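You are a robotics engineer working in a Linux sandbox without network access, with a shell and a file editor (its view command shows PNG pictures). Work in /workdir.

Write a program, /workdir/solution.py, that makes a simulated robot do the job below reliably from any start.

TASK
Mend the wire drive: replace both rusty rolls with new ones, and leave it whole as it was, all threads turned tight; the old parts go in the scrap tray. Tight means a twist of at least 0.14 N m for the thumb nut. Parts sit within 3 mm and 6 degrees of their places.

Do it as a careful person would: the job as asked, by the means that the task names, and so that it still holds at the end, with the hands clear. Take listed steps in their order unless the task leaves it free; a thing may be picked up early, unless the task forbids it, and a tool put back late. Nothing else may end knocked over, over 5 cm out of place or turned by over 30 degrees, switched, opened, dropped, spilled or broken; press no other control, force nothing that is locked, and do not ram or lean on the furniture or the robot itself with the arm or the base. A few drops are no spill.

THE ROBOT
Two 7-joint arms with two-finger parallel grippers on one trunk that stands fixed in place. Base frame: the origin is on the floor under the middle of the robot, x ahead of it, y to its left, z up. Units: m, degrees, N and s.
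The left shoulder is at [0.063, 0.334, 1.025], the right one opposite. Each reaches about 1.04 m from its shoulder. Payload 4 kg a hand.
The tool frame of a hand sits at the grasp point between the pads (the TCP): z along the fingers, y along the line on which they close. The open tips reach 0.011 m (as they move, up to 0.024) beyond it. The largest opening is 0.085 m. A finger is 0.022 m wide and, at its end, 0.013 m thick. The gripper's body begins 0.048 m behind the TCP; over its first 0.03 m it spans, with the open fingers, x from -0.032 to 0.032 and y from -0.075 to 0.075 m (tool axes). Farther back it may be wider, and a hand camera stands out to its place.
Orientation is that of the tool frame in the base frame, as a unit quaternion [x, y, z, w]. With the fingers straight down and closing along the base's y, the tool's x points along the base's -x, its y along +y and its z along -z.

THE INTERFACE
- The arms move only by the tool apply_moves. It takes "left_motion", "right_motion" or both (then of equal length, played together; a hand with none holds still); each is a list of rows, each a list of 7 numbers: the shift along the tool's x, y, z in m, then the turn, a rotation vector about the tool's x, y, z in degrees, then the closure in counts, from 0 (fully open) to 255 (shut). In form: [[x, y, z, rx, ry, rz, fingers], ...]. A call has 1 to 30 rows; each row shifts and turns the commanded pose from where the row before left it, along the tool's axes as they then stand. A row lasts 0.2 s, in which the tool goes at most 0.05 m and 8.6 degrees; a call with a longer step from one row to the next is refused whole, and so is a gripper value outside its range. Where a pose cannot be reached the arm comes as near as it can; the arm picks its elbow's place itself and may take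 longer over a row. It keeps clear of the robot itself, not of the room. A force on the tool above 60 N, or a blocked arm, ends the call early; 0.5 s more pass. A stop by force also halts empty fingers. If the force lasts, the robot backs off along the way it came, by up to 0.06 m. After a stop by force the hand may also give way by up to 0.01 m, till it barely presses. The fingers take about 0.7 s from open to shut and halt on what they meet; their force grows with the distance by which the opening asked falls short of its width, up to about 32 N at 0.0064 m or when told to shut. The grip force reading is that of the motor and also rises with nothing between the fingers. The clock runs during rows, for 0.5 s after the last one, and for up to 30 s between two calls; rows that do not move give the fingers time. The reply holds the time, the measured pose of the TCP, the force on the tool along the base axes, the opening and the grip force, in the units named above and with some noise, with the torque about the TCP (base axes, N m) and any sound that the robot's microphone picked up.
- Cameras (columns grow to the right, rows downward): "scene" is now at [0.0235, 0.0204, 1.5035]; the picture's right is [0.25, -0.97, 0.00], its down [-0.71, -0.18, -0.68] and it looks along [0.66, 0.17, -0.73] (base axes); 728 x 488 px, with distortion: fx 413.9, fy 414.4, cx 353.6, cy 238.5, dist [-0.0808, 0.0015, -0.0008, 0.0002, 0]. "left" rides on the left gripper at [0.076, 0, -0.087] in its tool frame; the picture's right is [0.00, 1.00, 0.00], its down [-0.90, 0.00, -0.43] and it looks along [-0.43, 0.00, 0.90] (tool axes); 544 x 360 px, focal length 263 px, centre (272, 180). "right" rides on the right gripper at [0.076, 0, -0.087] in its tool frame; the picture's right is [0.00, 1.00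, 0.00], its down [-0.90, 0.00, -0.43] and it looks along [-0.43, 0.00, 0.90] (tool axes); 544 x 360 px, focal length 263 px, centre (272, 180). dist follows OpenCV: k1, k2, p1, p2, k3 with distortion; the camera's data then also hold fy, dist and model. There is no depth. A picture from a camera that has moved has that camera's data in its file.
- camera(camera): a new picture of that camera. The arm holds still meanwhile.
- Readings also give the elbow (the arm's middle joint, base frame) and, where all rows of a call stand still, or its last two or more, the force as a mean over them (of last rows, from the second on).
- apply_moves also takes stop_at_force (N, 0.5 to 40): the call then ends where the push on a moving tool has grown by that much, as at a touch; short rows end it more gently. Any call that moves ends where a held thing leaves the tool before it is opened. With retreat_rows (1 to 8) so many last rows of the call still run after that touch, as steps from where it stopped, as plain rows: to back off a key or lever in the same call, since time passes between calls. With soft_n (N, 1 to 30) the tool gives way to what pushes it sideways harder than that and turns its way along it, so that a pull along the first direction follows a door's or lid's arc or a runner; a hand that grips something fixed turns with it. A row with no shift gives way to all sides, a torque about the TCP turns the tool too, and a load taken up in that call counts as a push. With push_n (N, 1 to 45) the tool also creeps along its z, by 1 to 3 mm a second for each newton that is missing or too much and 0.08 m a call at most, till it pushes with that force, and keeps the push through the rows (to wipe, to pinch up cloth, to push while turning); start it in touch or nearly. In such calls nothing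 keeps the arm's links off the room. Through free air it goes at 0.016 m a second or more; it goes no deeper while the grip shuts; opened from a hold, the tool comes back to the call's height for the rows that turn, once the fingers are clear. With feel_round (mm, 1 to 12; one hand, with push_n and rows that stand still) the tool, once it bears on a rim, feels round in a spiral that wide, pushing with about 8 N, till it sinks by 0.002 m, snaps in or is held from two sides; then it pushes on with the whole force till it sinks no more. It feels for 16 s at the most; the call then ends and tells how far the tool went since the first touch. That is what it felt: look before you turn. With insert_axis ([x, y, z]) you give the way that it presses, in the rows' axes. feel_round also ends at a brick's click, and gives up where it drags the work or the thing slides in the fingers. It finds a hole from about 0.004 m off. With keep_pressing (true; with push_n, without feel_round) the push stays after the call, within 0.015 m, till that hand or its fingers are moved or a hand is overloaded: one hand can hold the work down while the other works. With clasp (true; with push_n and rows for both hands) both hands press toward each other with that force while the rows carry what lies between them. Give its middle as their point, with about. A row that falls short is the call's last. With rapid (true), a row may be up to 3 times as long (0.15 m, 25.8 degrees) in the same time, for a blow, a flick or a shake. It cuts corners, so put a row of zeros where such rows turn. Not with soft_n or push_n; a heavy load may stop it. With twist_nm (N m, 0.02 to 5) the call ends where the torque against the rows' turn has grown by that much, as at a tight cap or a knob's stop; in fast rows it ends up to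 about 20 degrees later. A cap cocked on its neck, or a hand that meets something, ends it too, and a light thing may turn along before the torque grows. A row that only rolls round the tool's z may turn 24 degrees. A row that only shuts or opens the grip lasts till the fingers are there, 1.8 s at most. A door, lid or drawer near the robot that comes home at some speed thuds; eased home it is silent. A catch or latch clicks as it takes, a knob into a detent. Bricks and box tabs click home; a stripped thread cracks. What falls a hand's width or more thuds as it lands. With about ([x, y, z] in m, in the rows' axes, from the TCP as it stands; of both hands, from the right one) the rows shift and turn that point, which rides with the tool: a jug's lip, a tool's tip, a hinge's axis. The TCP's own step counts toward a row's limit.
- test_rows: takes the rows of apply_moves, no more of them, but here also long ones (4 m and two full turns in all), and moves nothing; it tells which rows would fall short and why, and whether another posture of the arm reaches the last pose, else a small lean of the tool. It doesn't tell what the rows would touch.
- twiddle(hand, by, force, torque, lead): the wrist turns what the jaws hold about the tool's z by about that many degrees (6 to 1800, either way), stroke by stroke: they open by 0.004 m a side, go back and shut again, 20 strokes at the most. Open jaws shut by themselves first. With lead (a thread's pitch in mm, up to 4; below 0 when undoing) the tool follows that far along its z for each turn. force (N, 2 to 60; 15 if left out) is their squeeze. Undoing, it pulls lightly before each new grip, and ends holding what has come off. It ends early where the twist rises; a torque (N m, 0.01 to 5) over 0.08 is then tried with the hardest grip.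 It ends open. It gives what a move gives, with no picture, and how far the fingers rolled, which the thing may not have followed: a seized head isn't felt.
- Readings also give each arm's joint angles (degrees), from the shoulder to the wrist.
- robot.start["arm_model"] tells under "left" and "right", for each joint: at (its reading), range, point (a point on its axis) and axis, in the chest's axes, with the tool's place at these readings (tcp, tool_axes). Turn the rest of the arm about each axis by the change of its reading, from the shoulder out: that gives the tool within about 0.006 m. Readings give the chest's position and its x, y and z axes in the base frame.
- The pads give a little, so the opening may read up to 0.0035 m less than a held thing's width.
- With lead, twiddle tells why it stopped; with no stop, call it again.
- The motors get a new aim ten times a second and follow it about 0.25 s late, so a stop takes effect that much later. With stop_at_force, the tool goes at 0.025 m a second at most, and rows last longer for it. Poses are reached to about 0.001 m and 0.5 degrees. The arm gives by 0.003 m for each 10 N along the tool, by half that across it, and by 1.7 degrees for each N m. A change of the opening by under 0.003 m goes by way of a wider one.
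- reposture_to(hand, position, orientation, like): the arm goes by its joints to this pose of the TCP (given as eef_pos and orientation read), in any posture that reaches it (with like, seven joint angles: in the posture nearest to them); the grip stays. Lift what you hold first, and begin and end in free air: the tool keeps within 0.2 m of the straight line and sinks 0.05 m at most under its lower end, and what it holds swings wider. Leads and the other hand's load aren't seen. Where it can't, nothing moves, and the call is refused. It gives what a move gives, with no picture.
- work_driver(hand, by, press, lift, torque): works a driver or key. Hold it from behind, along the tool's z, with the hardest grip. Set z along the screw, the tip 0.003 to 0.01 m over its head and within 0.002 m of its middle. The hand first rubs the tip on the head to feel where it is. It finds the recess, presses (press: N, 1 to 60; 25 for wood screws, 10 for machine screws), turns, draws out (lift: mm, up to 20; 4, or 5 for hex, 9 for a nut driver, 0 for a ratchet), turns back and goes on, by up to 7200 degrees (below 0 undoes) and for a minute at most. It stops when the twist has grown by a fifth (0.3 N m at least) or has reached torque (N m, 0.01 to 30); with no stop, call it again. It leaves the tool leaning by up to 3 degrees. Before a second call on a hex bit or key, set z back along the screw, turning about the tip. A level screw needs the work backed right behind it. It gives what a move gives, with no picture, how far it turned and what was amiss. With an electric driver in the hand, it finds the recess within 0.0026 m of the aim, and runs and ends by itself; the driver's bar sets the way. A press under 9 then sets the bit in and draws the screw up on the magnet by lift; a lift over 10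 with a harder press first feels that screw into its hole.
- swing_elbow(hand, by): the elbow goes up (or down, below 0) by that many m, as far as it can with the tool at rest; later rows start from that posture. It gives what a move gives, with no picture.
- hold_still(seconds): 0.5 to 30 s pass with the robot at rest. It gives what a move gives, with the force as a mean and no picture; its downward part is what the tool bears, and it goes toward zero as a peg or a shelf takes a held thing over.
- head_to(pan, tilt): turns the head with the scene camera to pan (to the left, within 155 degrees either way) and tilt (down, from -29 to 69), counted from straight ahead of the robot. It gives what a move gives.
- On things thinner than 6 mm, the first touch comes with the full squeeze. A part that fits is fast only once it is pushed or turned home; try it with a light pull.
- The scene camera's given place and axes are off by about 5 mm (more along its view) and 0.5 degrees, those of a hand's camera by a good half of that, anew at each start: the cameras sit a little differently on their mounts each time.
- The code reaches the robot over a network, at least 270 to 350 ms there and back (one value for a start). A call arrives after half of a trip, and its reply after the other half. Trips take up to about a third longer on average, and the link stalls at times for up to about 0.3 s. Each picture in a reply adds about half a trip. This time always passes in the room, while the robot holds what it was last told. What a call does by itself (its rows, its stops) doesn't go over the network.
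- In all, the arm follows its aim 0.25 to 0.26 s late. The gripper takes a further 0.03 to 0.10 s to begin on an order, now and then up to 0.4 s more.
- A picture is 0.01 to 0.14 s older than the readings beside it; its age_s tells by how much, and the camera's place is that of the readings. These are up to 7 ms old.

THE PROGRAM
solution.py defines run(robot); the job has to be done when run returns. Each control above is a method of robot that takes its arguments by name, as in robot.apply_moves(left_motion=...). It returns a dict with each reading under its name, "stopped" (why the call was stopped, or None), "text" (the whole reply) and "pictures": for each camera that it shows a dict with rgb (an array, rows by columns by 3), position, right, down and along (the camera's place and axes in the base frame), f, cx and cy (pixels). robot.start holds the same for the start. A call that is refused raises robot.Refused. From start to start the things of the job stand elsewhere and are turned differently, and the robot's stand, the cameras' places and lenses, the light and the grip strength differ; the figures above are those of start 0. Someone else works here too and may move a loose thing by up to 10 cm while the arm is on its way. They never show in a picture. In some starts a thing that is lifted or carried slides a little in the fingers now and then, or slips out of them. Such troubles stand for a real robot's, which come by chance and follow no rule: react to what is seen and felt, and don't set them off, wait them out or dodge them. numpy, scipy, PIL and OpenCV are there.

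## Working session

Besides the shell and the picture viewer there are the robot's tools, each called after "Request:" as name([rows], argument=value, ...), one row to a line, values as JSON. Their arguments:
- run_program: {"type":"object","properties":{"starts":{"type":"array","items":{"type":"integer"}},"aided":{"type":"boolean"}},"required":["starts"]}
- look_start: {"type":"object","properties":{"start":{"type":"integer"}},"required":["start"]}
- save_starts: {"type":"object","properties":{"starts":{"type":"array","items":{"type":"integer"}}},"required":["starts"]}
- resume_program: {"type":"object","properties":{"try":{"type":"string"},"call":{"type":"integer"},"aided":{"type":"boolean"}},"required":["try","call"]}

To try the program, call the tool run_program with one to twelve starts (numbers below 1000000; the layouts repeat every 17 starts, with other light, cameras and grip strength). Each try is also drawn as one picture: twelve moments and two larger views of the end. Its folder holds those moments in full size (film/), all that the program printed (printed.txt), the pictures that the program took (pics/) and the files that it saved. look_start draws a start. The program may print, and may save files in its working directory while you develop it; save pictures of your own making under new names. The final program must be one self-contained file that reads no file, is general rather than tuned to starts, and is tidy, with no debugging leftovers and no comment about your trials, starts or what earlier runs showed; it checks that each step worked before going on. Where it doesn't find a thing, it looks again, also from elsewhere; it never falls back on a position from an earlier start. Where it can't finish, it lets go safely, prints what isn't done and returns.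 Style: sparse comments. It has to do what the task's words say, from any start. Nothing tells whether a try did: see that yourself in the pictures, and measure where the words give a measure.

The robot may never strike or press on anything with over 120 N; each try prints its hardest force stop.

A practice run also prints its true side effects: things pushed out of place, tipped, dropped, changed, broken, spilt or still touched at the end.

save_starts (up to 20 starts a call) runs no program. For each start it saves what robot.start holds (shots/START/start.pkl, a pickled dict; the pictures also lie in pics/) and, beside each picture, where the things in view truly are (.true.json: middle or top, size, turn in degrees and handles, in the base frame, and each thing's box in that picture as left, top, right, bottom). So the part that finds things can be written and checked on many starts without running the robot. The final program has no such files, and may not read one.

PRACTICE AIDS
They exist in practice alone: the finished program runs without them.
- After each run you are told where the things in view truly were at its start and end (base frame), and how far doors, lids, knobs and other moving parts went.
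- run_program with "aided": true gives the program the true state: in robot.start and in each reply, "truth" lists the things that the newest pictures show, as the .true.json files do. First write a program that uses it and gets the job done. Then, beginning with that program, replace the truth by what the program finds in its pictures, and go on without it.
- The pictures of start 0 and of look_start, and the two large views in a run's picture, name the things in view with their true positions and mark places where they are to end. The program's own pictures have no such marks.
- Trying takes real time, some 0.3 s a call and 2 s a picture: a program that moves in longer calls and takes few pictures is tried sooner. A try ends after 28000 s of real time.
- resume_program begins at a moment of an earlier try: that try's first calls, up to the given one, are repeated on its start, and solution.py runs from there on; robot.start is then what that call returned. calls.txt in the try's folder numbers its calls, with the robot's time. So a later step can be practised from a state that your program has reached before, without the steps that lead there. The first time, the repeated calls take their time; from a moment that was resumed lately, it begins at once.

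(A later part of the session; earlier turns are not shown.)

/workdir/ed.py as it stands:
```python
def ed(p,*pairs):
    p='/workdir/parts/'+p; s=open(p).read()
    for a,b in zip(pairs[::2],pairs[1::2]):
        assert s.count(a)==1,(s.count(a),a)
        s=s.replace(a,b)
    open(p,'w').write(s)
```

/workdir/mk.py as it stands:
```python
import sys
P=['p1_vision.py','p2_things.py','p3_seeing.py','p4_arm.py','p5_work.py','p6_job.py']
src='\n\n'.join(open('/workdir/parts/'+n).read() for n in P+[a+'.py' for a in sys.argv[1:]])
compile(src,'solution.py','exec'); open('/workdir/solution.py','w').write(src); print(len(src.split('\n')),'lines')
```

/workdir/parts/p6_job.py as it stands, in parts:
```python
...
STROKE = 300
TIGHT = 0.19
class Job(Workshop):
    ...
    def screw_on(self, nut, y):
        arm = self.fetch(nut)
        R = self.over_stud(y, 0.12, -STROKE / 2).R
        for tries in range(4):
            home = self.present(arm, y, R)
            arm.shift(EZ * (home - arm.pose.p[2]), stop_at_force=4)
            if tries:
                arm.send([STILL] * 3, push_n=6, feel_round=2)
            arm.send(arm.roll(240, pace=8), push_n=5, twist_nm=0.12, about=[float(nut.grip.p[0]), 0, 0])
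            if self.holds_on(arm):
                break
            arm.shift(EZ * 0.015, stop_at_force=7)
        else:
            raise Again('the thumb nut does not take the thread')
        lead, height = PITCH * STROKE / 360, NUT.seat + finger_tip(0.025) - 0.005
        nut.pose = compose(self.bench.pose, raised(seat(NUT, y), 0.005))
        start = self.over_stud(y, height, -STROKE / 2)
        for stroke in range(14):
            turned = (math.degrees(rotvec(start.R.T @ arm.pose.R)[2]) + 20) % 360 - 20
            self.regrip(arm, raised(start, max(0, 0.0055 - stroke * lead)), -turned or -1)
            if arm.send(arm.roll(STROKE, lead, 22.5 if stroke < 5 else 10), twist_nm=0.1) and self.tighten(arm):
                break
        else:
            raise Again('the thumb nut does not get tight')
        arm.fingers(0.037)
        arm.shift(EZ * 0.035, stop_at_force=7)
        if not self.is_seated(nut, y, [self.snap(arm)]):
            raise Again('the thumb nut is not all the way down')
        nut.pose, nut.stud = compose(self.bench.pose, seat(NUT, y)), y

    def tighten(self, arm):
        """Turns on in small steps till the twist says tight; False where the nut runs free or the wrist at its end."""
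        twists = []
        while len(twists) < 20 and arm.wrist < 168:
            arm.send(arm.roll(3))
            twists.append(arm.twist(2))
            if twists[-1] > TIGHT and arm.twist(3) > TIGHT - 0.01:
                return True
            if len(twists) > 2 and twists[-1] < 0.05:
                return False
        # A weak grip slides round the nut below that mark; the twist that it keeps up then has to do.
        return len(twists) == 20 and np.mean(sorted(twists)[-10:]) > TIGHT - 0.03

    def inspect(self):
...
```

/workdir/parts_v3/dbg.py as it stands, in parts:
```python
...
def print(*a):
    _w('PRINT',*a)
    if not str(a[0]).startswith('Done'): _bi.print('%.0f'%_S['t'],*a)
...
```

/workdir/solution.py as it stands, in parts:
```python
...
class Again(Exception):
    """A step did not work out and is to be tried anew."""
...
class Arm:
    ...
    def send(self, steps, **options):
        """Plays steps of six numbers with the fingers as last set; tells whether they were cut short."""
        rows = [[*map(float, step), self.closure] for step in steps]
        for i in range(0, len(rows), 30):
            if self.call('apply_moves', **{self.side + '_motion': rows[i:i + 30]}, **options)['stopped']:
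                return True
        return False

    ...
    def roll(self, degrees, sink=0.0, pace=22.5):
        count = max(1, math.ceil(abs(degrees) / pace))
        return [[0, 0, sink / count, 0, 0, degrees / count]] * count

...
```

```bash
cd /workdir && ls runs/023_start400 runs/023_start400/film | head -40 && cat runs/023_start400/printed.txt | head -30 && head -20 runs/023_start400/calls.txt
```

```text
runs/023_start400:
calls.txt
film
film.png
pics
printed.txt
solution.py

runs/023_start400/film:
00_0s.png
01_39s.png
02_69s.png
03_118s.png
04_170s.png
05_219s.png
06_316s.png
07_398s.png
08_550s.png
09_764s.png
10_852s.png
11_959s.png
Done: find the drive.
Done: measure the drive.
Done: look over the bench.
Done: take the left thumb nut off.
Done: take the right thumb nut off.
Done: take the keeper bar off.
Done: put the left rusty roll in the scrap tray.
Done: put the right rusty roll in the scrap tray.
Done: fit the left new roll.
Done: fit the right new roll.
Done: put the keeper bar back.
Trying again: the fingers did not close on the thumb nut.
Done: screw the left thumb nut on tight.
Done: screw the right thumb nut on tight.
Done: check the work.
1 6.5 s apply_moves
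2 11.7 s apply_moves
3 12.0 s camera
4 16.6 s apply_moves
5 17.0 s camera
6 19.6 s apply_moves
7 20.0 s camera
8 24.5 s apply_moves
9 24.8 s camera
10 27.9 s apply_moves
11 28.3 s camera
12 33.2 s apply_moves
13 33.6 s camera
14 38.5 s apply_moves
15 39.0 s camera
16 42.5 s apply_moves
17 42.9 s camera
18 49.3 s apply_moves
19 50.4 s apply_moves
20 52.3 s apply_moves
```

View /workdir/runs/023_start400/film.png

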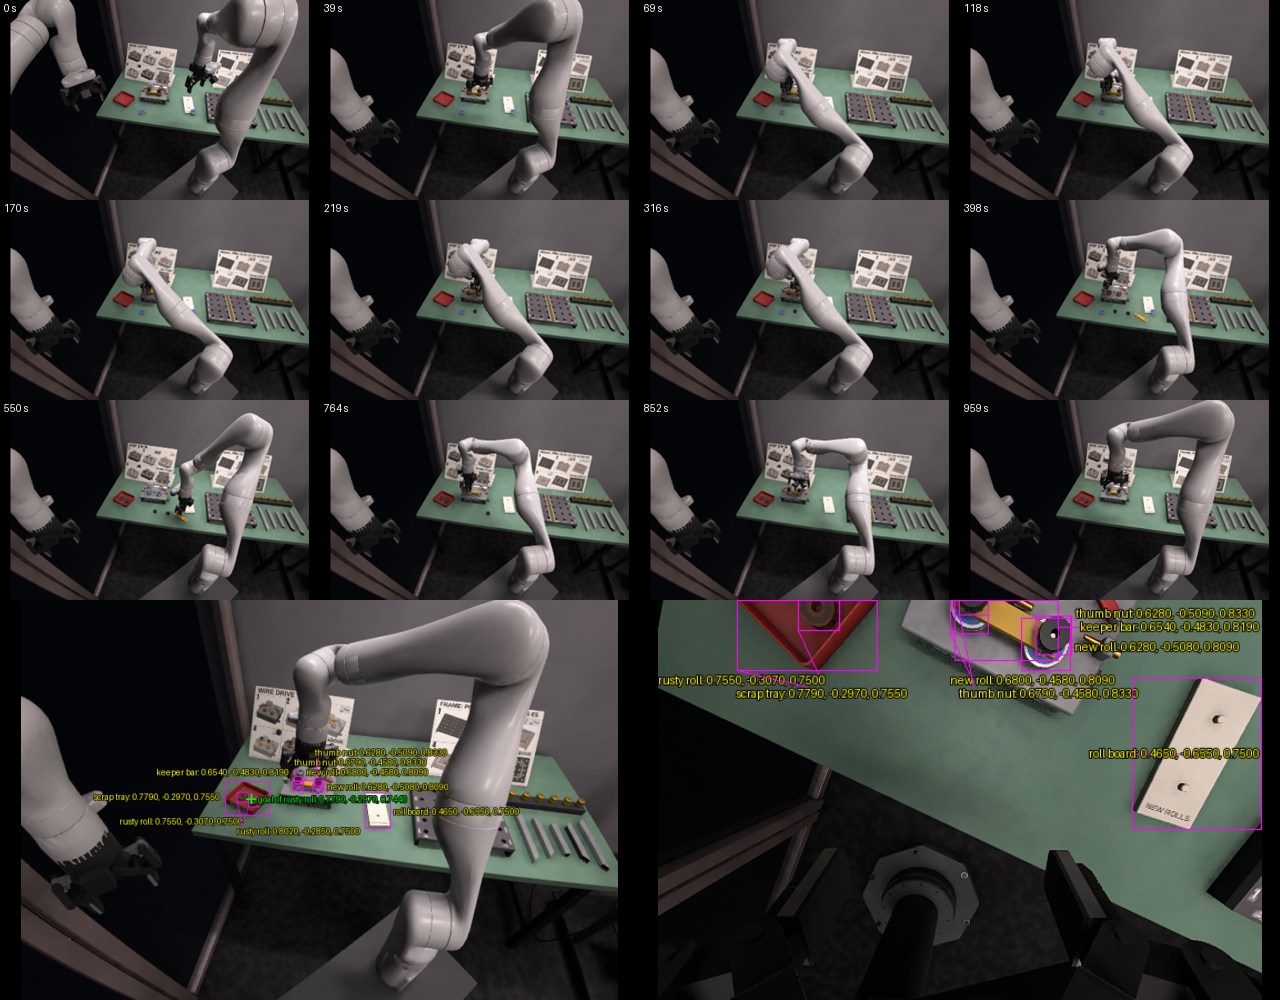

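```bash
cd /workdir && for s in 400 406 407 408; do echo == $s; ls runs/023_start$s/pics | grep png | tr '\n' ' '; echo; done; cat tmp/cr2.py; cat mont.py; ls runs/023_start400/pics/*.json | head -3; cat $(ls runs/023_start400/pics/*.json | sed -n 5p)
```

```text
== 400
000_left.png 000_right.png 000_scene.png 004_right.png 007_right.png 010_right.png 012_right.png 015_right.png 018_right.png 021_right.png 023_right.png 085_right.png 087_right.png 093_right.png 146_right.png 149_right.png 154_right.png 157_right.png 160_right.png 162_right.png 168_right.png 171_right.png 176_right.png 179_right.png 181_right.png 184_right.png 190_right.png 192_right.png 198_right.png 200_right.png 202_right.png 204_right.png 212_right.png 214_right.png 219_right.png 221_right.png 224_right.png 226_right.png 231_right.png 233_right.png 240_right.png 242_right.png 244_right.png 246_right.png 251_right.png 253_right.png 261_right.png 263_right.png 265_right.png 268_right.png 273_right.png 275_right.png 285_right.png 288_right.png 290_right.png 292_right.png 300_right.png 302_right.png 304_right.png 310_right.png 312_right.png 386_right.png 388_right.png 390_right.png 392_right.png 399_right.png 401_right.png 453_right.png 456_right.png 458_right.png 460_right.png 
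== 406
000_left.png 000_right.png 000_scene.png 005_left.png 008_left.png 010_left.png 013_left.png 015_left.png 018_left.png 020_left.png 023_left.png 088_left.png 090_left.png 096_left.png 151_left.png 153_left.png 158_left.png 162_left.png 164_left.png 166_left.png 174_left.png 179_left.png 182_left.png 184_left.png 191_left.png 193_left.png 199_left.png 202_left.png 204_left.png 206_left.png 216_left.png 218_left.png 223_left.png 226_left.png 228_left.png 230_left.png 236_left.png 238_left.png 244_left.png 246_left.png 248_left.png 250_left.png 259_left.png 261_left.png 267_left.png 271_right.png 273_right.png 275_right.png 277_right.png 279_right.png 285_right.png 288_right.png 293_right.png 296_left.png 298_left.png 300_left.png 307_left.png 309_left.png 315_left.png 317_left.png 319_left.png 322_left.png 327_left.png 329_left.png 337_left.png 339_left.png 341_left.png 344_left.png 353_left.png 355_left.png 357_left.png 363_left.png 366_left.png 418_left.png 420_left.png 422_left.png 424_left.png 429_left.png 431_left.png 494_left.png 496_left.png 498_left.png 500_left.png 
== 407
000_left.png 000_right.png 000_scene.png 005_right.png 007_right.png 010_right.png 012_right.png 015_right.png 018_right.png 021_right.png 023_right.png 088_right.png 090_right.png 096_right.png 152_right.png 154_right.png 159_right.png 163_right.png 165_right.png 167_right.png 176_right.png 178_right.png 183_right.png 187_right.png 189_right.png 191_right.png 201_right.png 203_right.png 208_right.png 210_right.png 212_right.png 215_right.png 224_right.png 226_right.png 232_right.png 234_right.png 236_right.png 238_right.png 247_right.png 249_right.png 255_right.png 257_right.png 260_right.png 268_right.png 271_right.png 273_right.png 281_right.png 283_right.png 289_right.png 292_right.png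 294_right.png 296_right.png 301_right.png 303_right.png 314_right.png 316_right.png 318_right.png 321_right.png 331_right.png 333_right.png 343_right.png 346_right.png 348_right.png 350_right.png 356_right.png 358_right.png 410_right.png 412_right.png 414_right.png 416_right.png 422_right.png 424_right.png 498_right.png 502_right.png 504_right.png 506_right.png 508_right.png 
== 408
000_left.png 000_right.png 000_scene.png 006_left.png 009_left.png 011_left.png 014_left.png 016_left.png 019_left.png 021_left.png 024_left.png 092_left.png 094_left.png 100_left.png 153_left.png 155_left.png 161_left.png 164_left.png 167_left.png 169_left.png 176_left.png 178_left.png 184_left.png 187_left.png 189_left.png 191_left.png 198_left.png 200_left.png 205_left.png 208_left.png 210_left.png 212_left.png 217_left.png 219_left.png 225_left.png 227_left.png 229_left.png 231_left.png 241_left.png 243_left.png 245_left.png 251_left.png 253_left.png 259_left.png 261_left.png 263_left.png 266_left.png 271_left.png 273_left.png 280_left.png 283_left.png 285_left.png 287_left.png 299_left.png 301_left.png 303_left.png 311_left.png 313_left.png 322_left.png 324_left.png 326_left.png 328_left.png 335_left.png 338_left.png 396_left.png 398_left.png 400_left.png 402_left.png 407_left.png 410_left.png 461_left.png 463_left.png 465_left.png 467_left.png 469_left.png 
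import sys; sys.path.insert(0,'/workdir')
from rp import *
# usage: cr2.py name size run:n,n,n run:n ...
name={'n':'thumb nut','b':'keeper bar','w':'new roll','r':'rusty roll'}[sys.argv[1]]; size=int(sys.argv[2]); ims=[]
for a in sys.argv[3:]:
    run,ns=a.split(':'); R=recs(run)
    for n in map(int,ns.split(',')):
        r=R[n]; v=view(r); T=[t for t in r['truth'] if t['name']==name]; im=cv2.imread(r['file'])
        if T:
            t=min(T,key=lambda t:S.norm(v.project(np.array([t['centre']]))[0]-[272,130])); d=S.norm(v.pose().p-t['centre'])
            x,y=np.clip(v.project(np.array([t['centre']]))[0],0,[543,359]).astype(int); s=min(int(size*0.2/d),190)
            im=cv2.copyMakeBorder(im,200,200,200,200,0)[y+200-s:y+200+s,x+200-s:x+200+s]
        im=cv2.resize(im,(270,270),interpolation=cv2.INTER_CUBIC); cv2.putText(im,f'{run[-3:]}:{n} t{t["tilt"] if T else "-"}',(3,14),0,0.5,(0,255,255)); ims.append(im)
ims+=[ims[0]*0]*(-len(ims)%4)
cv2.imwrite('tmp/o.png',np.vstack([np.hstack(ims[i:i+4]) for i in range(0,len(ims),4)]))
import sys,cv2,numpy as np
def mont(files,out,cols=2,scale=1.5,crop=None):
    ims=[]
    for f in files:
        a=cv2.imread(f) if isinstance(f,str) else f
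        if crop: a=a[crop[1]:crop[3],crop[0]:crop[2]]
        a=cv2.resize(a,None,fx=scale,fy=scale,interpolation=cv2.INTER_CUBIC)
        if isinstance(f,str): cv2.putText(a,'/'.join(f.split('/')[-3::2]),(4,14),0,0.5,(0,255,255),1)
        ims.append(a)
    h=max(i.shape[0] for i in ims); w=max(i.shape[1] for i in ims)
    ims=[np.pad(i,((0,h-i.shape[0]),(0,w-i.shape[1]),(0,0))) for i in ims]
    while len(ims)%cols: ims.append(np.zeros_like(ims[0]))
    cv2.imwrite(out,np.vstack([np.hstack(ims[k:k+cols]) for k in range(0,len(ims),cols)]))
if __name__=='__main__':
    mont(sys.argv[3:],'tmp/m.png',int(sys.argv[1]),float(sys.argv[2]))
runs/023_start400/pics/000_left.json
runs/023_start400/pics/000_right.json
runs/023_start400/pics/000_scene.json
{"position": [0.7032, -0.453, 1.0012], "right": [0.6403, -0.7681, -0.0001], "down": [-0.6932, -0.5781, 0.4304], "along": [-0.3307, -0.2756, -0.9026], "f": 262.6, "cx": 272.0, "cy": 180.0, "age_s": 0.018}
```

```bash
cd /workdir && P=runs/023_start && python3 mont.py 3 0.8 ${P}400/pics/{292,300,302}_right.png ${P}406/pics/{344,353,355}_left.png ${P}408/pics/{287,299,301}_left.png ${P}407/pics/{260,268,271}_right.png; for s in 407; do sed -n 195,225p runs/023_start$s/calls.txt | tr '\n' ';'; done
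```

```text
195 452.9 s camera;196 456.6 s apply_moves;197 456.9 s camera;198 460.8 s apply_moves;199 461.1 s camera;200 463.3 s apply_moves;201 464.3 s apply_moves;202 465.3 s apply_moves;203 466.3 s apply_moves;204 468.0 s apply_moves;205 469.4 s apply_moves;206 471.4 s apply_moves;207 471.7 s camera;208 476.0 s apply_moves;209 476.3 s camera;210 477.9 s apply_moves;211 478.9 s apply_moves;212 481.5 s apply_moves;213 482.7 s apply_moves;214 485.5 s apply_moves;215 485.8 s camera;216 488.6 s apply_moves;217 488.9 s camera;218 494.5 s apply_moves;219 494.8 s camera;220 503.8 s apply_moves;221 504.9 s swing_elbow;222 506.5 s apply_moves;223 507.6 s swing_elbow;224 509.0 s apply_moves;225 512.9 s apply_moves;
```

View /workdir/tmp/m.png

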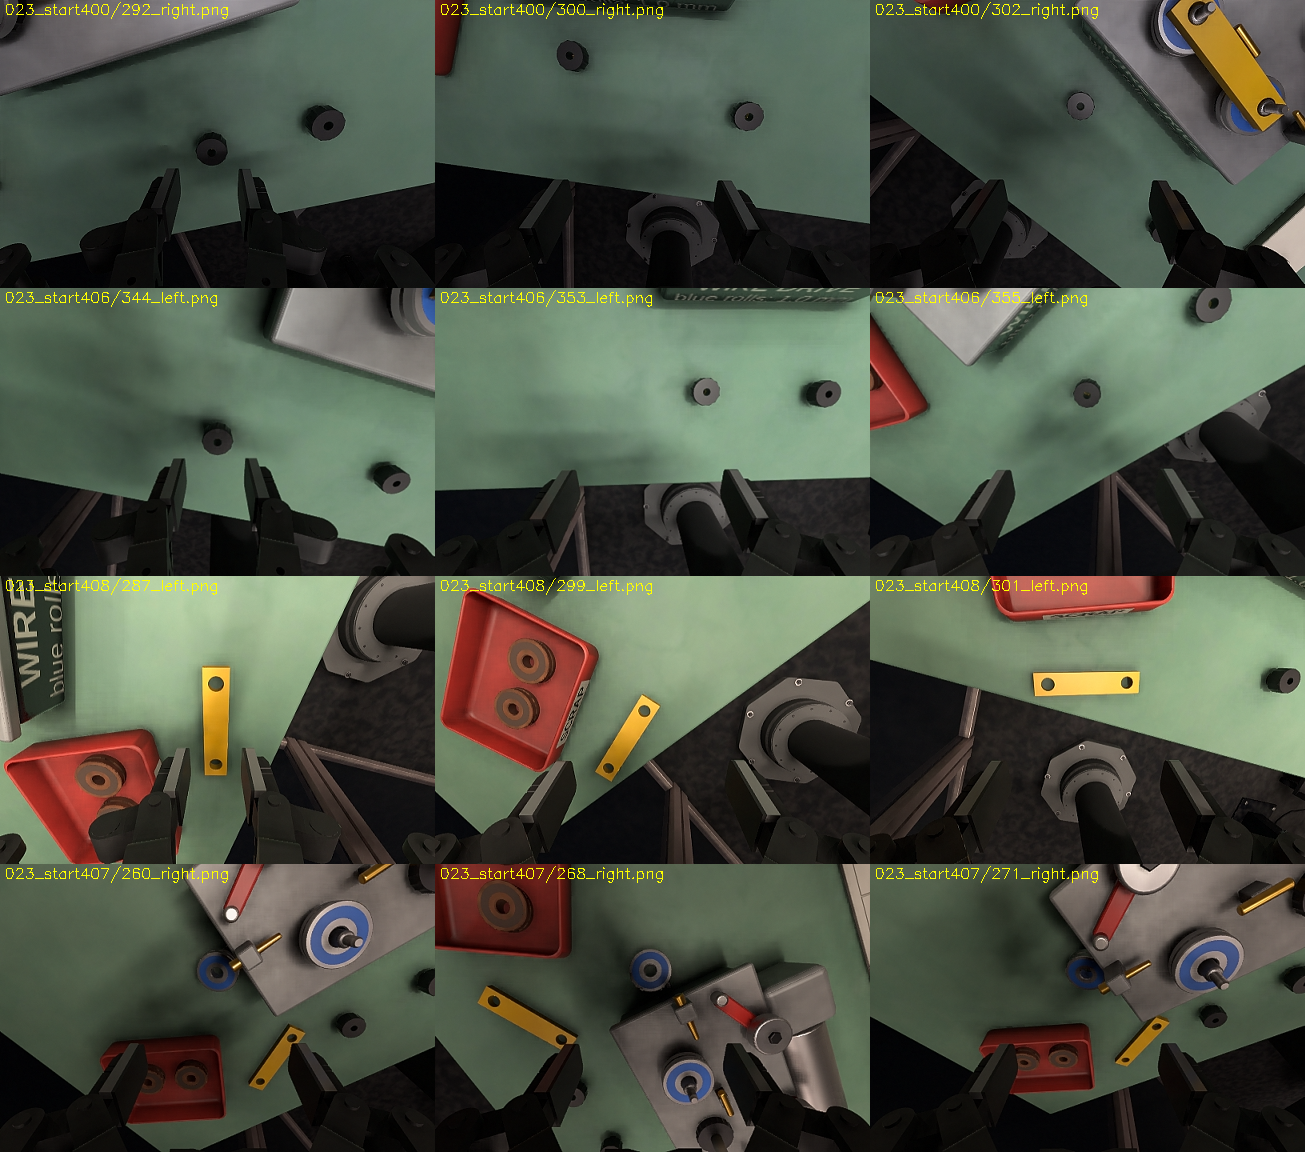

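```bash
cd /workdir && cp -r parts parts_v4 && cp solution.py tmp/solution_023.py && python3 - <<'EOF'
from ed import ed
ed('p6_job.py',
'''            if arm.send(arm.roll(STROKE, lead, 22.5 if stroke < 5 else 10), twist_nm=0.1) and self.tighten(arm):
                break
        else:
            raise Again('the thumb nut does not get tight')
''','''            stopped = arm.send(arm.roll(STROKE, lead, 22.5 if stroke < 5 else 10), twist_nm=0.1)
            twist = self.tighten(arm) if stopped else 0
            if twist:
                break
        else:
            raise Again('the thumb nut does not get tight')
        print(f'The thumb nut took a twist of {twist:.2f} N m.')
''',
'''        """Turns on in small steps till the twist says tight; False where the nut runs free or the wrist at its end."""
''','''        """Turns on in small steps; returns the twist once tight, or 0 if the nut runs free or the wrist runs out."""
''',
'''            if twists[-1] > TIGHT and arm.twist(3) > TIGHT - 0.01:
                return True
            if len(twists) > 2 and twists[-1] < 0.05:
                return False
''','''            kept = arm.twist(3) if twists[-1] > TIGHT else 0
            if kept > TIGHT - 0.01:
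                return kept
            if len(twists) > 2 and twists[-1] < 0.05:
                return 0
''',
'''        return len(twists) == 20 and np.mean(sorted(twists)[-10:]) > TIGHT - 0.03
''','''        kept = np.mean(sorted(twists)[-10:]) if len(twists) == 20 else 0
        return kept if kept > TIGHT - 0.03 else 0
''')
EOF
python3 mk.py && grep -n '.\{121,\}' solution.py; sed -n '/def screw_on/,/def inspect/p' solution.py
```

```text
1691 lines
    def screw_on(self, nut, y):
        arm = self.fetch(nut)
        R = self.over_stud(y, 0.12, -STROKE / 2).R
        for tries in range(4):
            home = self.present(arm, y, R)
            arm.shift(EZ * (home - arm.pose.p[2]), stop_at_force=4)
            if tries:
                arm.send([STILL] * 3, push_n=6, feel_round=2)
            arm.send(arm.roll(240, pace=8), push_n=5, twist_nm=0.12, about=[float(nut.grip.p[0]), 0, 0])
            if self.holds_on(arm):
                break
            arm.shift(EZ * 0.015, stop_at_force=7)
        else:
            raise Again('the thumb nut does not take the thread')
        lead, height = PITCH * STROKE / 360, NUT.seat + finger_tip(0.025) - 0.005
        nut.pose = compose(self.bench.pose, raised(seat(NUT, y), 0.005))
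        start = self.over_stud(y, height, -STROKE / 2)
        for stroke in range(14):
            turned = (math.degrees(rotvec(start.R.T @ arm.pose.R)[2]) + 20) % 360 - 20
            self.regrip(arm, raised(start, max(0, 0.0055 - stroke * lead)), -turned or -1)
            stopped = arm.send(arm.roll(STROKE, lead, 22.5 if stroke < 5 else 10), twist_nm=0.1)
            twist = self.tighten(arm) if stopped else 0
            if twist:
                break
        else:
            raise Again('the thumb nut does not get tight')
        print(f'The thumb nut took a twist of {twist:.2f} N m.')
        arm.fingers(0.037)
        arm.shift(EZ * 0.035, stop_at_force=7)
        if not self.is_seated(nut, y, [self.snap(arm)]):
            raise Again('the thumb nut is not all the way down')
        nut.pose, nut.stud = compose(self.bench.pose, seat(NUT, y)), y

    def tighten(self, arm):
        """Turns on in small steps; returns the twist once tight, or 0 if the nut runs free or the wrist runs out."""
        twists = []
        while len(twists) < 20 and arm.wrist < 168:
            arm.send(arm.roll(3))
            twists.append(arm.twist(2))
            kept = arm.twist(3) if twists[-1] > TIGHT else 0
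            if kept > TIGHT - 0.01:
                return kept
            if len(twists) > 2 and twists[-1] < 0.05:
                return 0
        # A weak grip slides round the nut below that mark; the twist that it keeps up then has to do.
        kept = np.mean(sorted(twists)[-10:]) if len(twists) == 20 else 0
        return kept if kept > TIGHT - 0.03 else 0

    def inspect(self):
```

Request:
run_program(starts=[512,513,514,515,516,517,518,519,520,521,522,523])

```text
start 512: the program ran to its end; ended at 934 s after 387 calls; force stops 0; side effects: none; picture: runs/024_start512/film.png
truly, at the start (base frame, m): new roll middle [0.538, -0.125, 0.746], turned 42.0 degrees; new roll middle [0.602, 0.095, 0.746], turned -124.0 degrees; keeper bar middle [0.704, 0.12, 0.819], turned -90.0 degrees; thumb nut middle [0.704, 0.156, 0.833], turned -90.0 degrees; thumb nut middle [0.704, 0.084, 0.833], turned -90.0 degrees; rusty roll middle [0.704, 0.156, 0.809], turned -90.0 degrees; rusty roll middle [0.704, 0.084, 0.809], turned -90.0 degrees; scrap top [0.605, 0.293, 0.744], turned -111.0 degrees; scrap tray middle [0.605, 0.293, 0.755], turned -111.0 degrees; roll board middle [0.701, -0.095, 0.75], turned -90.0 degrees
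truly, at the end (base frame, m): new roll middle [0.704, 0.156, 0.809], turned 57.0 degrees; new roll middle [0.704, 0.083, 0.809], turned 133.0 degrees; keeper bar middle [0.705, 0.119, 0.819], turned -90.0 degrees; thumb nut middle [0.704, 0.156, 0.833], turned -172.0 degrees; thumb nut middle [0.704, 0.084, 0.833], turned -88.0 degrees; rusty roll middle [0.615, 0.319, 0.75], turned -105.0 degrees; rusty roll middle [0.595, 0.268, 0.75], turned 60.0 degrees; scrap top [0.606, 0.293, 0.744], turned -111.0 degrees; scrap tray middle [0.606, 0.293, 0.755], turned -111.0 degrees; roll board middle [0.701, -0.095, 0.75], turned -90.0 degrees
Done: find the drive.
Done: measure the drive.
Done: look over the bench.
Done: take the left thumb nut off.
Done: take the right thumb nut off.
Done: take the keeper bar off.
Done: put the left rusty roll in the scrap tray.
Done: put the right rusty roll in the scrap tray.
Done: fit the left new roll.
Done: fit the right new roll.
Done: put the keeper bar back.
The thumb nut took a twist of 0.18 N m.
Done: screw the left thumb nut on tight.
The thumb nut took a twist of 0.18 N m.
Done: screw the right thumb nut on tight.
Done: check the work.

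start 513: the program ran to its end; ended at 1017 s after 455 calls; force stops 0; side effects: none; picture: runs/024_start513/film.png
truly, at the start (base frame, m): new roll middle [0.689, -0.046, 0.758], turned -39.0 degrees; new roll middle [0.634, 0.194, 0.746], turned -13.0 degrees; keeper bar middle [0.704, 0.17, 0.819], turned -90.0 degrees; thumb nut middle [0.704, 0.206, 0.833], turned -90.0 degrees; thumb nut middle [0.704, 0.134, 0.833], turned -90.0 degrees; rusty roll middle [0.704, 0.206, 0.809], turned -90.0 degrees; rusty roll middle [0.704, 0.134, 0.809], turned -90.0 degrees; scrap top [0.714, 0.432, 0.744], turned -52.0 degrees; roll board middle [0.752, -0.002, 0.75], turned -73.0 degrees
truly, at the end (base frame, m): new roll middle [0.704, 0.134, 0.809], turned -83.0 degrees; new roll middle [0.705, 0.206, 0.809], turned -104.0 degrees; keeper bar middle [0.703, 0.17, 0.819], turned -90.0 degrees; thumb nut middle [0.704, 0.206, 0.833], turned -171.0 degrees; thumb nut middle [0.704, 0.134, 0.833], turned -120.0 degrees; rusty roll middle [0.73, 0.411, 0.75], turned -45.0 degrees; rusty roll middle [0.697, 0.451, 0.75], turned -45.0 degrees; scrap top [0.715, 0.431, 0.744], turned -52.0 degrees; roll board middle [0.752, -0.002, 0.75], turned -73.0 degrees; scrap tray middle [0.715, 0.431, 0.755], turned -52.0 degrees; long mitred tube middle [0.651, -0.6, 0.75], turned -180.0 degrees; short mitred tube middle [0.651, -0.66, 0.75], turned -180.0 degrees
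Done: find the drive.
Done: measure the drive.
Done: look over the bench.
Done: take the left thumb nut off.
Done: take the right thumb nut off.
Done: take the keeper bar off.
Done: put the left rusty roll in the scrap tray.
Done: put the right rusty roll in the scrap tray.
Done: fit the left new roll.
Done: fit the right new roll.
Done: put the keeper bar back.
The thumb nut took a twist of 0.18 N m.
Done: screw the left thumb nut on tight.
The thumb nut took a twist of 0.30 N m.
Done: screw the right thumb nut on tight.
Done: check the work.

start 514: the program ran to its end; ended at 1009 s after 416 calls; force stops 0; side effects: none; picture: runs/024_start514/film.png
truly, at the start (base frame, m): new roll middle [0.76, -0.201, 0.746], turned 166.0 degrees; new roll middle [0.562, -0.149, 0.746], turned 30.0 degrees; keeper bar middle [0.704, 0.12, 0.819], turned -90.0 degrees; thumb nut middle [0.704, 0.156, 0.833], turned -90.0 degrees; thumb nut middle [0.704, 0.084, 0.833], turned -90.0 degrees; rusty roll middle [0.704, 0.156, 0.809], turned -90.0 degrees; rusty roll middle [0.704, 0.084, 0.809], turned -90.0 degrees; scrap top [0.693, 0.338, 0.744], turned -85.0 degrees
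truly, at the end (base frame, m): new roll middle [0.705, 0.084, 0.809], turned 165.0 degrees; new roll middle [0.704, 0.156, 0.809], turned 31.0 degrees; keeper bar middle [0.703, 0.119, 0.819], turned -90.0 degrees; thumb nut middle [0.704, 0.156, 0.833], turned 178.0 degrees; thumb nut middle [0.704, 0.084, 0.833], turned -99.0 degrees; rusty roll middle [0.691, 0.362, 0.75], turned 90.0 degrees; rusty roll middle [0.694, 0.313, 0.75], turned 60.0 degrees; scrap top [0.693, 0.338, 0.744], turned -85.0 degrees; scrap tray middle [0.693, 0.338, 0.755], turned -85.0 degrees; roll board middle [0.701, -0.095, 0.75], turned -90.0 degrees
Done: find the drive.
Done: measure the drive.
Done: look over the bench.
Done: take the left thumb nut off.
Done: take the right thumb nut off.
Done: take the keeper bar off.
Done: put the left rusty roll in the scrap tray.
Done: put the right rusty roll in the scrap tray.
Done: fit the left new roll.
Done: fit the right new roll.
Done: put the keeper bar back.
The thumb nut took a twist of 0.19 N m.
Done: screw the left thumb nut on tight.
The thumb nut took a twist of 0.21 N m.
Done: screw the right thumb nut on tight.
Done: check the work.

start 515: the program ran to its end; ended at 933 s after 390 calls; force stops 0; side effects: none; picture: runs/024_start515/film.png
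truly, at the start (base frame, m): new roll middle [0.732, 0.195, 0.748], turned -160.0 degrees; new roll middle [0.6, 0.323, 0.746], turned 141.0 degrees; keeper bar middle [0.704, 0.32, 0.819], turned -90.0 degrees; thumb nut middle [0.704, 0.356, 0.833], turned -90.0 degrees; thumb nut middle [0.704, 0.284, 0.833], turned -90.0 degrees; rusty roll middle [0.704, 0.356, 0.809], turned -90.0 degrees; rusty roll middle [0.704, 0.284, 0.809], turned -90.0 degrees; scrap top [0.715, 0.554, 0.744], turned -95.0 degrees; roll board middle [0.701, 0.105, 0.75], turned -90.0 degrees
truly, at the end (base frame, m): new roll middle [0.704, 0.356, 0.809], turned -165.0 degrees; new roll middle [0.704, 0.284, 0.809], turned 37.0 degrees; keeper bar middle [0.704, 0.319, 0.819], turned -90.0 degrees; thumb nut middle [0.704, 0.356, 0.833], turned -175.0 degrees; thumb nut middle [0.704, 0.284, 0.833], turned -130.0 degrees; rusty roll middle [0.714, 0.531, 0.75], turned 91.0 degrees; rusty roll middle [0.717, 0.58, 0.75], turned 90.0 degrees; scrap top [0.715, 0.554, 0.744], turned -95.0 degrees; roll board middle [0.701, 0.105, 0.75], turned -90.0 degrees; scrap tray middle [0.715, 0.554, 0.755], turned -95.0 degrees
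Done: find the drive.
Done: measure the drive.
Done: look over the bench.
Done: take the left thumb nut off.
Done: take the right thumb nut off.
Done: take the keeper bar off.
Done: put the left rusty roll in the scrap tray.
Done: put the right rusty roll in the scrap tray.
Done: fit the left new roll.
Done: fit the right new roll.
Done: put the keeper bar back.
The thumb nut took a twist of 0.23 N m.
Done: screw the left thumb nut on tight.
The thumb nut took a twist of 0.23 N m.
Done: screw the right thumb nut on tight.
Done: check the work.

start 516: the program ran to its end; ended at 1006 s after 442 calls; force stops 0; side effects: none; picture: runs/024_start516/film.png
truly, at the start (base frame, m): new roll middle [0.547, -0.088, 0.746], turned -66.0 degrees; new roll middle [0.598, 0.07, 0.746], turned -12.0 degrees; keeper bar middle [0.704, 0.12, 0.819], turned -90.0 degrees; thumb nut middle [0.704, 0.156, 0.833], turned -90.0 degrees; thumb nut middle [0.704, 0.084, 0.833], turned -90.0 degrees; rusty roll middle [0.704, 0.156, 0.809], turned -90.0 degrees; rusty roll middle [0.704, 0.084, 0.809], turned -90.0 degrees; scrap top [0.727, 0.339, 0.744], turned -58.0 degrees; scrap tray middle [0.727, 0.339, 0.755], turned -58.0 degrees; roll board middle [0.701, -0.095, 0.75], turned -90.0 degrees
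truly, at the end (base frame, m): new roll middle [0.704, 0.156, 0.809], turned -81.0 degrees; new roll middle [0.704, 0.083, 0.809], turned -61.0 degrees; keeper bar middle [0.704, 0.119, 0.819], turned -90.0 degrees; thumb nut middle [0.704, 0.156, 0.833], turned 167.0 degrees; thumb nut middle [0.704, 0.084, 0.833], turned -156.0 degrees; rusty roll middle [0.743, 0.317, 0.75], turned -44.0 degrees; rusty roll middle [0.714, 0.36, 0.75], turned 105.0 degrees; scrap top [0.728, 0.339, 0.744], turned -58.0 degrees; roll board middle [0.701, -0.095, 0.75], turned -90.0 degrees; scrap tray middle [0.728, 0.339, 0.755], turned -58.0 degrees
Done: find the drive.
Done: measure the drive.
Done: look over the bench.
Done: take the left thumb nut off.
Done: take the right thumb nut off.
Done: take the keeper bar off.
Done: put the left rusty roll in the scrap tray.
Done: put the right rusty roll in the scrap tray.
Done: fit the left new roll.
Trying again: the fingers did not close on the new roll.
Done: fit the right new roll.
Done: put the keeper bar back.
The thumb nut took a twist of 0.21 N m.
Done: screw the left thumb nut on tight.
The thumb nut took a twist of 0.20 N m.
Done: screw the right thumb nut on tight.
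Done: check the work.

start 517: the program ran to its end; ended at 959 s after 423 calls; force stops 0; side effects: none; picture: runs/024_start517/film.png
truly, at the start (base frame, m): new roll middle [0.569, 0.097, 0.746], turned -32.0 degrees; new roll middle [0.645, 0.044, 0.746], turned -86.0 degrees; keeper bar middle [0.704, 0.17, 0.819], turned -90.0 degrees; thumb nut middle [0.704, 0.206, 0.833], turned -90.0 degrees; thumb nut middle [0.704, 0.134, 0.833], turned -90.0 degrees; rusty roll middle [0.704, 0.206, 0.809], turned -90.0 degrees; rusty roll middle [0.704, 0.134, 0.809], turned -90.0 degrees; scrap top [0.712, 0.414, 0.744], turned -111.0 degrees; scrap tray middle [0.712, 0.414, 0.755], turned -111.0 degrees; roll board middle [0.701, -0.045, 0.75], turned -90.0 degrees
truly, at the end (base frame, m): new roll middle [0.704, 0.134, 0.809], turned -120.0 degrees; new roll middle [0.704, 0.206, 0.809], turned -75.0 degrees; keeper bar middle [0.704, 0.169, 0.819], turned -90.0 degrees; thumb nut middle [0.704, 0.206, 0.833], turned -168.0 degrees; thumb nut middle [0.704, 0.134, 0.833], turned -87.0 degrees; rusty roll middle [0.723, 0.438, 0.75], turned -105.0 degrees; rusty roll middle [0.702, 0.391, 0.75], turned 30.0 degrees; scrap top [0.712, 0.414, 0.744], turned -111.0 degrees; roll board middle [0.701, -0.045, 0.75], turned -90.0 degrees; scrap tray middle [0.712, 0.414, 0.755], turned -111.0 degrees; leaflet middle [0.953, 0.289, 0.873], turned -76.0 degrees
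Done: find the drive.
Done: measure the drive.
Done: look over the bench.
Done: take the left thumb nut off.
Done: take the right thumb nut off.
Done: take the keeper bar off.
Done: put the left rusty roll in the scrap tray.
Done: put the right rusty roll in the scrap tray.
Done: fit the left new roll.
Trying again: the new roll does not show where it was.
Done: fit the right new roll.
Done: put the keeper bar back.
The thumb nut took a twist of 0.20 N m.
Done: screw the left thumb nut on tight.
The thumb nut took a twist of 0.19 N m.
Done: screw the right thumb nut on tight.
Done: check the work.

start 518: the program ran to its end; ended at 628 s after 233 calls; force stops 0; side effects: wd worn1 on the floor; wd worn1 was dropped, not set down; picture: runs/024_start518/film.png
truly, at the start (base frame, m): new roll middle [0.673, -0.133, 0.758], turned -174.0 degrees; new roll middle [0.603, 0.06, 0.746], turned 39.0 degrees; keeper bar middle [0.704, 0.12, 0.819], turned -90.0 degrees; thumb nut middle [0.704, 0.156, 0.833], turned -90.0 degrees; thumb nut middle [0.704, 0.084, 0.833], turned -90.0 degrees; rusty roll middle [0.704, 0.156, 0.809], turned -90.0 degrees; rusty roll middle [0.704, 0.084, 0.809], turned -90.0 degrees; scrap top [0.619, 0.268, 0.744], turned -105.0 degrees; scrap tray middle [0.619, 0.268, 0.755], turned -105.0 degrees; roll board middle [0.658, -0.11, 0.75], turned -89.0 degrees
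truly, at the end (base frame, m): new roll middle [0.673, -0.133, 0.758], turned -174.0 degrees; new roll middle [0.603, 0.06, 0.746], turned 39.0 degrees; keeper bar middle [0.554, 0.396, 0.744], turned 45.0 degrees; thumb nut middle [0.584, 0.145, 0.749], turned 60.0 degrees; thumb nut middle [0.584, -0.03, 0.749], turned 0.0 degrees; rusty roll middle [0.627, 0.293, 0.75], turned 90.0 degrees; rusty roll middle [0.193, 0.176, 0.02], turned 1.0 degrees; scrap top [0.618, 0.269, 0.744], turned -105.0 degrees; scrap tray middle [0.618, 0.269, 0.755], turned -105.0 degrees; roll board middle [0.658, -0.11, 0.75], turned -89.0 degrees
Done: find the drive.
Done: measure the drive.
Done: look over the bench.
Done: take the left thumb nut off.
Done: take the right thumb nut off.
Done: take the keeper bar off.
Done: put the left rusty roll in the scrap tray.
Trying again: the rusty roll slipped out.
Stopped: a rusty roll is nowhere to be seen. Not done: put the right rusty roll in the scrap tray; fit the left new roll; fit the right new roll; put the keeper bar back; screw the left thumb nut on tight; screw the right thumb nut on tight; check the work.

start 519: the program ran to its end; ended at 940 s after 393 calls; force stops 0; side effects: none; picture: runs/024_start519/film.png
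truly, at the start (base frame, m): new roll middle [0.391, -0.626, 0.758], turned 177.0 degrees; new roll middle [0.596, -0.345, 0.746], turned -46.0 degrees; keeper bar middle [0.654, -0.483, 0.819], turned -135.0 degrees; thumb nut middle [0.679, -0.458, 0.833], turned -135.0 degrees; thumb nut middle [0.628, -0.509, 0.833], turned -135.0 degrees; rusty roll middle [0.679, -0.458, 0.809], turned -135.0 degrees; rusty roll middle [0.628, -0.509, 0.809], turned -135.0 degrees; scrap top [0.779, -0.297, 0.744], turned -156.0 degrees; roll board middle [0.465, -0.655, 0.75], turned -127.0 degrees
truly, at the end (base frame, m): new roll middle [0.679, -0.458, 0.809], turned 0.0 degrees; new roll middle [0.628, -0.509, 0.809], turned 44.0 degrees; keeper bar middle [0.654, -0.483, 0.819], turned -135.0 degrees; thumb nut middle [0.679, -0.458, 0.833], turned 69.0 degrees; thumb nut middle [0.628, -0.509, 0.833], turned 3.0 degrees; rusty roll middle [0.804, -0.287, 0.75], turned 180.0 degrees; rusty roll middle [0.758, -0.307, 0.75], turned -150.0 degrees; scrap top [0.779, -0.297, 0.744], turned -156.0 degrees; scrap tray middle [0.779, -0.297, 0.755], turned -156.0 degrees; roll board middle [0.465, -0.655, 0.75], turned -127.0 degrees
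Done: find the drive.
Done: measure the drive.
Done: look over the bench.
Done: take the left thumb nut off.
Done: take the right thumb nut off.
Done: take the keeper bar off.
Done: put the left rusty roll in the scrap tray.
Done: put the right rusty roll in the scrap tray.
Done: fit the left new roll.
Done: fit the right new roll.
Trying again: the keeper bar does not show where it was.
Done: put the keeper bar back.
The thumb nut took a twist of 0.21 N m.
Done: screw the left thumb nut on tight.
The thumb nut took a twist of 0.20 N m.
Done: screw the right thumb nut on tight.
Done: check the work.

start 520: the program ran to its end; ended at 945 s after 408 calls; force stops 0; side effects: none; picture: runs/024_start520/film.png
truly, at the start (base frame, m): new roll middle [0.398, -0.48, 0.746], turned 64.0 degrees; new roll middle [0.292, -0.709, 0.746], turned -35.0 degrees; keeper bar middle [0.548, -0.519, 0.819], turned -135.0 degrees; thumb nut middle [0.573, -0.493, 0.833], turned -135.0 degrees; thumb nut middle [0.522, -0.544, 0.833], turned -135.0 degrees; rusty roll middle [0.573, -0.493, 0.809], turned -135.0 degrees; rusty roll middle [0.522, -0.544, 0.809], turned -135.0 degrees; scrap top [0.769, -0.386, 0.744], turned -168.0 degrees; roll board middle [0.393, -0.669, 0.75], turned -135.0 degrees
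truly, at the end (base frame, m): new roll middle [0.522, -0.544, 0.809], turned -178.0 degrees; new roll middle [0.572, -0.493, 0.809], turned -36.0 degrees; keeper bar middle [0.548, -0.519, 0.819], turned -135.0 degrees; thumb nut middle [0.573, -0.493, 0.833], turned -146.0 degrees; thumb nut middle [0.522, -0.544, 0.833], turned -126.0 degrees; rusty roll middle [0.745, -0.392, 0.75], turned -149.0 degrees; rusty roll middle [0.794, -0.38, 0.75], turned -180.0 degrees; scrap top [0.769, -0.386, 0.744], turned -168.0 degrees; roll board middle [0.393, -0.669, 0.75], turned -135.0 degrees; scrap tray middle [0.769, -0.386, 0.755], turned -168.0 degrees
Done: find the drive.
Done: measure the drive.
Done: look over the bench.
Done: take the left thumb nut off.
Done: take the right thumb nut off.
Done: take the keeper bar off.
Done: put the left rusty roll in the scrap tray.
Done: put the right rusty roll in the scrap tray.
Trying again: the fingers did not close on the new roll.
Done: fit the left new roll.
Done: fit the right new roll.
Done: put the keeper bar back.
The thumb nut took a twist of 0.20 N m.
Done: screw the left thumb nut on tight.
The thumb nut took a twist of 0.21 N m.
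Done: screw the right thumb nut on tight.
Done: check the work.

start 521: the program ran to its end; ended at 979 s after 420 calls; force stops 0; side effects: none; picture: runs/024_start521/film.png
truly, at the start (base frame, m): new roll middle [0.642, 0.029, 0.746], turned 147.0 degrees; new roll middle [0.632, -0.056, 0.746], turned 158.0 degrees; keeper bar middle [0.704, 0.07, 0.819], turned -90.0 degrees; thumb nut middle [0.704, 0.106, 0.833], turned -90.0 degrees; thumb nut middle [0.704, 0.034, 0.833], turned -90.0 degrees; rusty roll middle [0.704, 0.106, 0.809], turned -90.0 degrees; rusty roll middle [0.704, 0.034, 0.809], turned -90.0 degrees; scrap top [0.733, 0.303, 0.744], turned -89.0 degrees; roll board middle [0.701, -0.145, 0.75], turned -90.0 degrees; scrap tray middle [0.733, 0.303, 0.755], turned -89.0 degrees
truly, at the end (base frame, m): new roll middle [0.704, 0.034, 0.809], turned 56.0 degrees; new roll middle [0.704, 0.106, 0.809], turned 158.0 degrees; keeper bar middle [0.703, 0.07, 0.819], turned -90.0 degrees; thumb nut middle [0.704, 0.106, 0.833], turned -115.0 degrees; thumb nut middle [0.704, 0.034, 0.833], turned -107.0 degrees; rusty roll middle [0.732, 0.328, 0.75], turned 105.0 degrees; rusty roll middle [0.733, 0.278, 0.75], turned 60.0 degrees; scrap top [0.733, 0.303, 0.744], turned -89.0 degrees; roll board middle [0.701, -0.145, 0.75], turned -90.0 degrees; scrap tray middle [0.733, 0.303, 0.755], turned -89.0 degrees
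Done: find the drive.
Done: measure the drive.
Done: look over the bench.
Done: take the left thumb nut off.
Done: take the right thumb nut off.
Done: take the keeper bar off.
Done: put the left rusty roll in the scrap tray.
Done: put the right rusty roll in the scrap tray.
Done: fit the left new roll.
Done: fit the right new roll.
Trying again: the fingers met something beside the keeper bar.
Done: put the keeper bar back.
The thumb nut took a twist of 0.21 N m.
Done: screw the left thumb nut on tight.
The thumb nut took a twist of 0.20 N m.
Done: screw the right thumb nut on tight.
Done: check the work.

start 522: the program ran to its end; ended at 989 s after 416 calls; force stops 0; side effects: none; picture: runs/024_start522/film.png
truly, at the start (base frame, m): new roll middle [0.594, -0.041, 0.752], turned 44.0 degrees; new roll middle [0.572, 0.144, 0.746], turned 107.0 degrees; keeper bar middle [0.704, 0.12, 0.819], turned -90.0 degrees; thumb nut middle [0.704, 0.156, 0.833], turned -90.0 degrees; thumb nut middle [0.704, 0.084, 0.833], turned -90.0 degrees; rusty roll middle [0.704, 0.156, 0.809], turned -90.0 degrees; rusty roll middle [0.704, 0.084, 0.809], turned -90.0 degrees; scrap top [0.747, 0.351, 0.744], turned -69.0 degrees; roll board middle [0.613, -0.111, 0.75], turned -119.0 degrees
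truly, at the end (base frame, m): new roll middle [0.703, 0.084, 0.809], turned -106.0 degrees; new roll middle [0.704, 0.156, 0.809], turned -1.0 degrees; keeper bar middle [0.703, 0.12, 0.819], turned -90.0 degrees; thumb nut middle [0.704, 0.156, 0.833], turned 173.0 degrees; thumb nut middle [0.704, 0.084, 0.833], turned -88.0 degrees; rusty roll middle [0.755, 0.327, 0.75], turned 36.0 degrees; rusty roll middle [0.737, 0.373, 0.75], turned 75.0 degrees; scrap top [0.747, 0.351, 0.744], turned -69.0 degrees; roll board middle [0.613, -0.111, 0.75], turned -119.0 degrees; scrap tray middle [0.747, 0.351, 0.755], turned -69.0 degrees
Done: find the drive.
Done: measure the drive.
Done: look over the bench.
Done: take the left thumb nut off.
Done: take the right thumb nut off.
Done: take the keeper bar off.
Trying again: the rusty roll slipped out.
Done: put the left rusty roll in the scrap tray.
Done: put the right rusty roll in the scrap tray.
Trying again: the new roll slipped out.
Done: fit the left new roll.
Done: fit the right new roll.
Done: put the keeper bar back.
The thumb nut took a twist of 0.18 N m.
Done: screw the left thumb nut on tight.
The thumb nut took a twist of 0.20 N m.
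Done: screw the right thumb nut on tight.
Done: check the work.

start 523: the program ran to its end; ended at 905 s after 414 calls; force stops 0; side effects: none; picture: runs/024_start523/film.png
truly, at the start (base frame, m): new roll middle [0.404, -0.402, 0.746], turned 23.0 degrees; new roll middle [0.391, -0.671, 0.756], turned 16.0 degrees; keeper bar middle [0.512, -0.484, 0.819], turned -135.0 degrees; thumb nut middle [0.537, -0.458, 0.833], turned -135.0 degrees; thumb nut middle [0.486, -0.509, 0.833], turned -135.0 degrees; rusty roll middle [0.537, -0.458, 0.809], turned -135.0 degrees; rusty roll middle [0.486, -0.509, 0.809], turned -135.0 degrees; scrap top [0.591, -0.263, 0.744], turned -137.0 degrees; roll board middle [0.387, -0.618, 0.75], turned -128.0 degrees; leaflet middle [0.717, -0.784, 0.873], turned -134.0 degrees
truly, at the end (base frame, m): new roll middle [0.537, -0.458, 0.809], turned 128.0 degrees; new roll middle [0.486, -0.509, 0.809], turned -166.0 degrees; keeper bar middle [0.513, -0.484, 0.819], turned -135.0 degrees; thumb nut middle [0.537, -0.458, 0.833], turned 140.0 degrees; thumb nut middle [0.486, -0.509, 0.833], turned 147.0 degrees; rusty roll middle [0.608, -0.245, 0.75], turned -136.0 degrees; rusty roll middle [0.576, -0.281, 0.75], turned -60.0 degrees; scrap top [0.591, -0.263, 0.744], turned -137.0 degrees; roll board middle [0.387, -0.618, 0.75], turned -128.0 degrees; scrap tray middle [0.591, -0.263, 0.755], turned -137.0 degrees
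Done: find the drive.
Done: measure the drive.
Done: look over the bench.
Done: take the left thumb nut off.
Done: take the right thumb nut off.
Done: take the keeper bar off.
Done: put the left rusty roll in the scrap tray.
Done: put the right rusty roll in the scrap tray.
Done: fit the left new roll.
Done: fit the right new roll.
Done: put the keeper bar back.
Trying again: the thumb nut does not show where it was.
The thumb nut took a twist of 0.18 N m.
Done: screw the left thumb nut on tight.
The thumb nut took a twist of 0.22 N m.
Done: screw the right thumb nut on tight.
Done: check the work.
```

```bash
cd /workdir && P=runs/024_start518 && ls $P/pics | grep png | tr '\n' ' '; echo; sed -n 150,185p $P/calls.txt | tr '\n' ';'; echo; ls $P/film
```

```text
000_left.png 000_right.png 000_scene.png 005_left.png 008_left.png 010_left.png 013_left.png 015_left.png 018_left.png 020_left.png 023_left.png 086_left.png 088_left.png 094_left.png 153_left.png 155_left.png 160_left.png 164_left.png 166_left.png 168_left.png 175_left.png 177_left.png 182_left.png 186_left.png 188_left.png 190_left.png 196_left.png 199_left.png 204_left.png 206_left.png 209_left.png 211_left.png 220_left.png 226_left.png 228_left.png 230_left.png 232_left.png 234_left.png 237_left.png 239_left.png 241_left.png 243_left.png 245_left.png 248_left.png 250_left.png 252_left.png 254_left.png 257_left.png 259_left.png 261_left.png 263_left.png 265_left.png 268_left.png 270_left.png 272_left.png 274_left.png 276_left.png 
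150 410.0 s camera;151 413.9 s apply_moves;152 414.2 s camera;153 418.3 s apply_moves;154 418.7 s camera;155 421.2 s apply_moves;156 422.3 s apply_moves;157 424.0 s apply_moves;158 425.3 s apply_moves;159 427.6 s apply_moves;160 428.0 s camera;161 434.4 s apply_moves;162 434.8 s camera;163 437.4 s apply_moves;164 439.0 s apply_moves;165 440.3 s apply_moves;166 441.6 s apply_moves;167 442.0 s camera;168 447.3 s apply_moves;169 447.7 s camera;170 452.5 s apply_moves;171 452.9 s camera;172 456.1 s apply_moves;173 456.4 s camera;174 458.9 s apply_moves;175 459.9 s apply_moves;176 461.1 s apply_moves;177 462.2 s apply_moves;178 463.3 s apply_moves;179 465.1 s apply_moves;180 467.4 s apply_moves;181 469.8 s apply_moves;182 470.1 s camera;183 475.2 s apply_moves;184 476.4 s apply_moves;185 477.9 s apply_moves;
00_0s.png
01_25s.png
02_55s.png
03_88s.png
04_121s.png
05_154s.png
06_195s.png
07_252s.png
08_327s.png
09_406s.png
10_508s.png
11_628s.png
```

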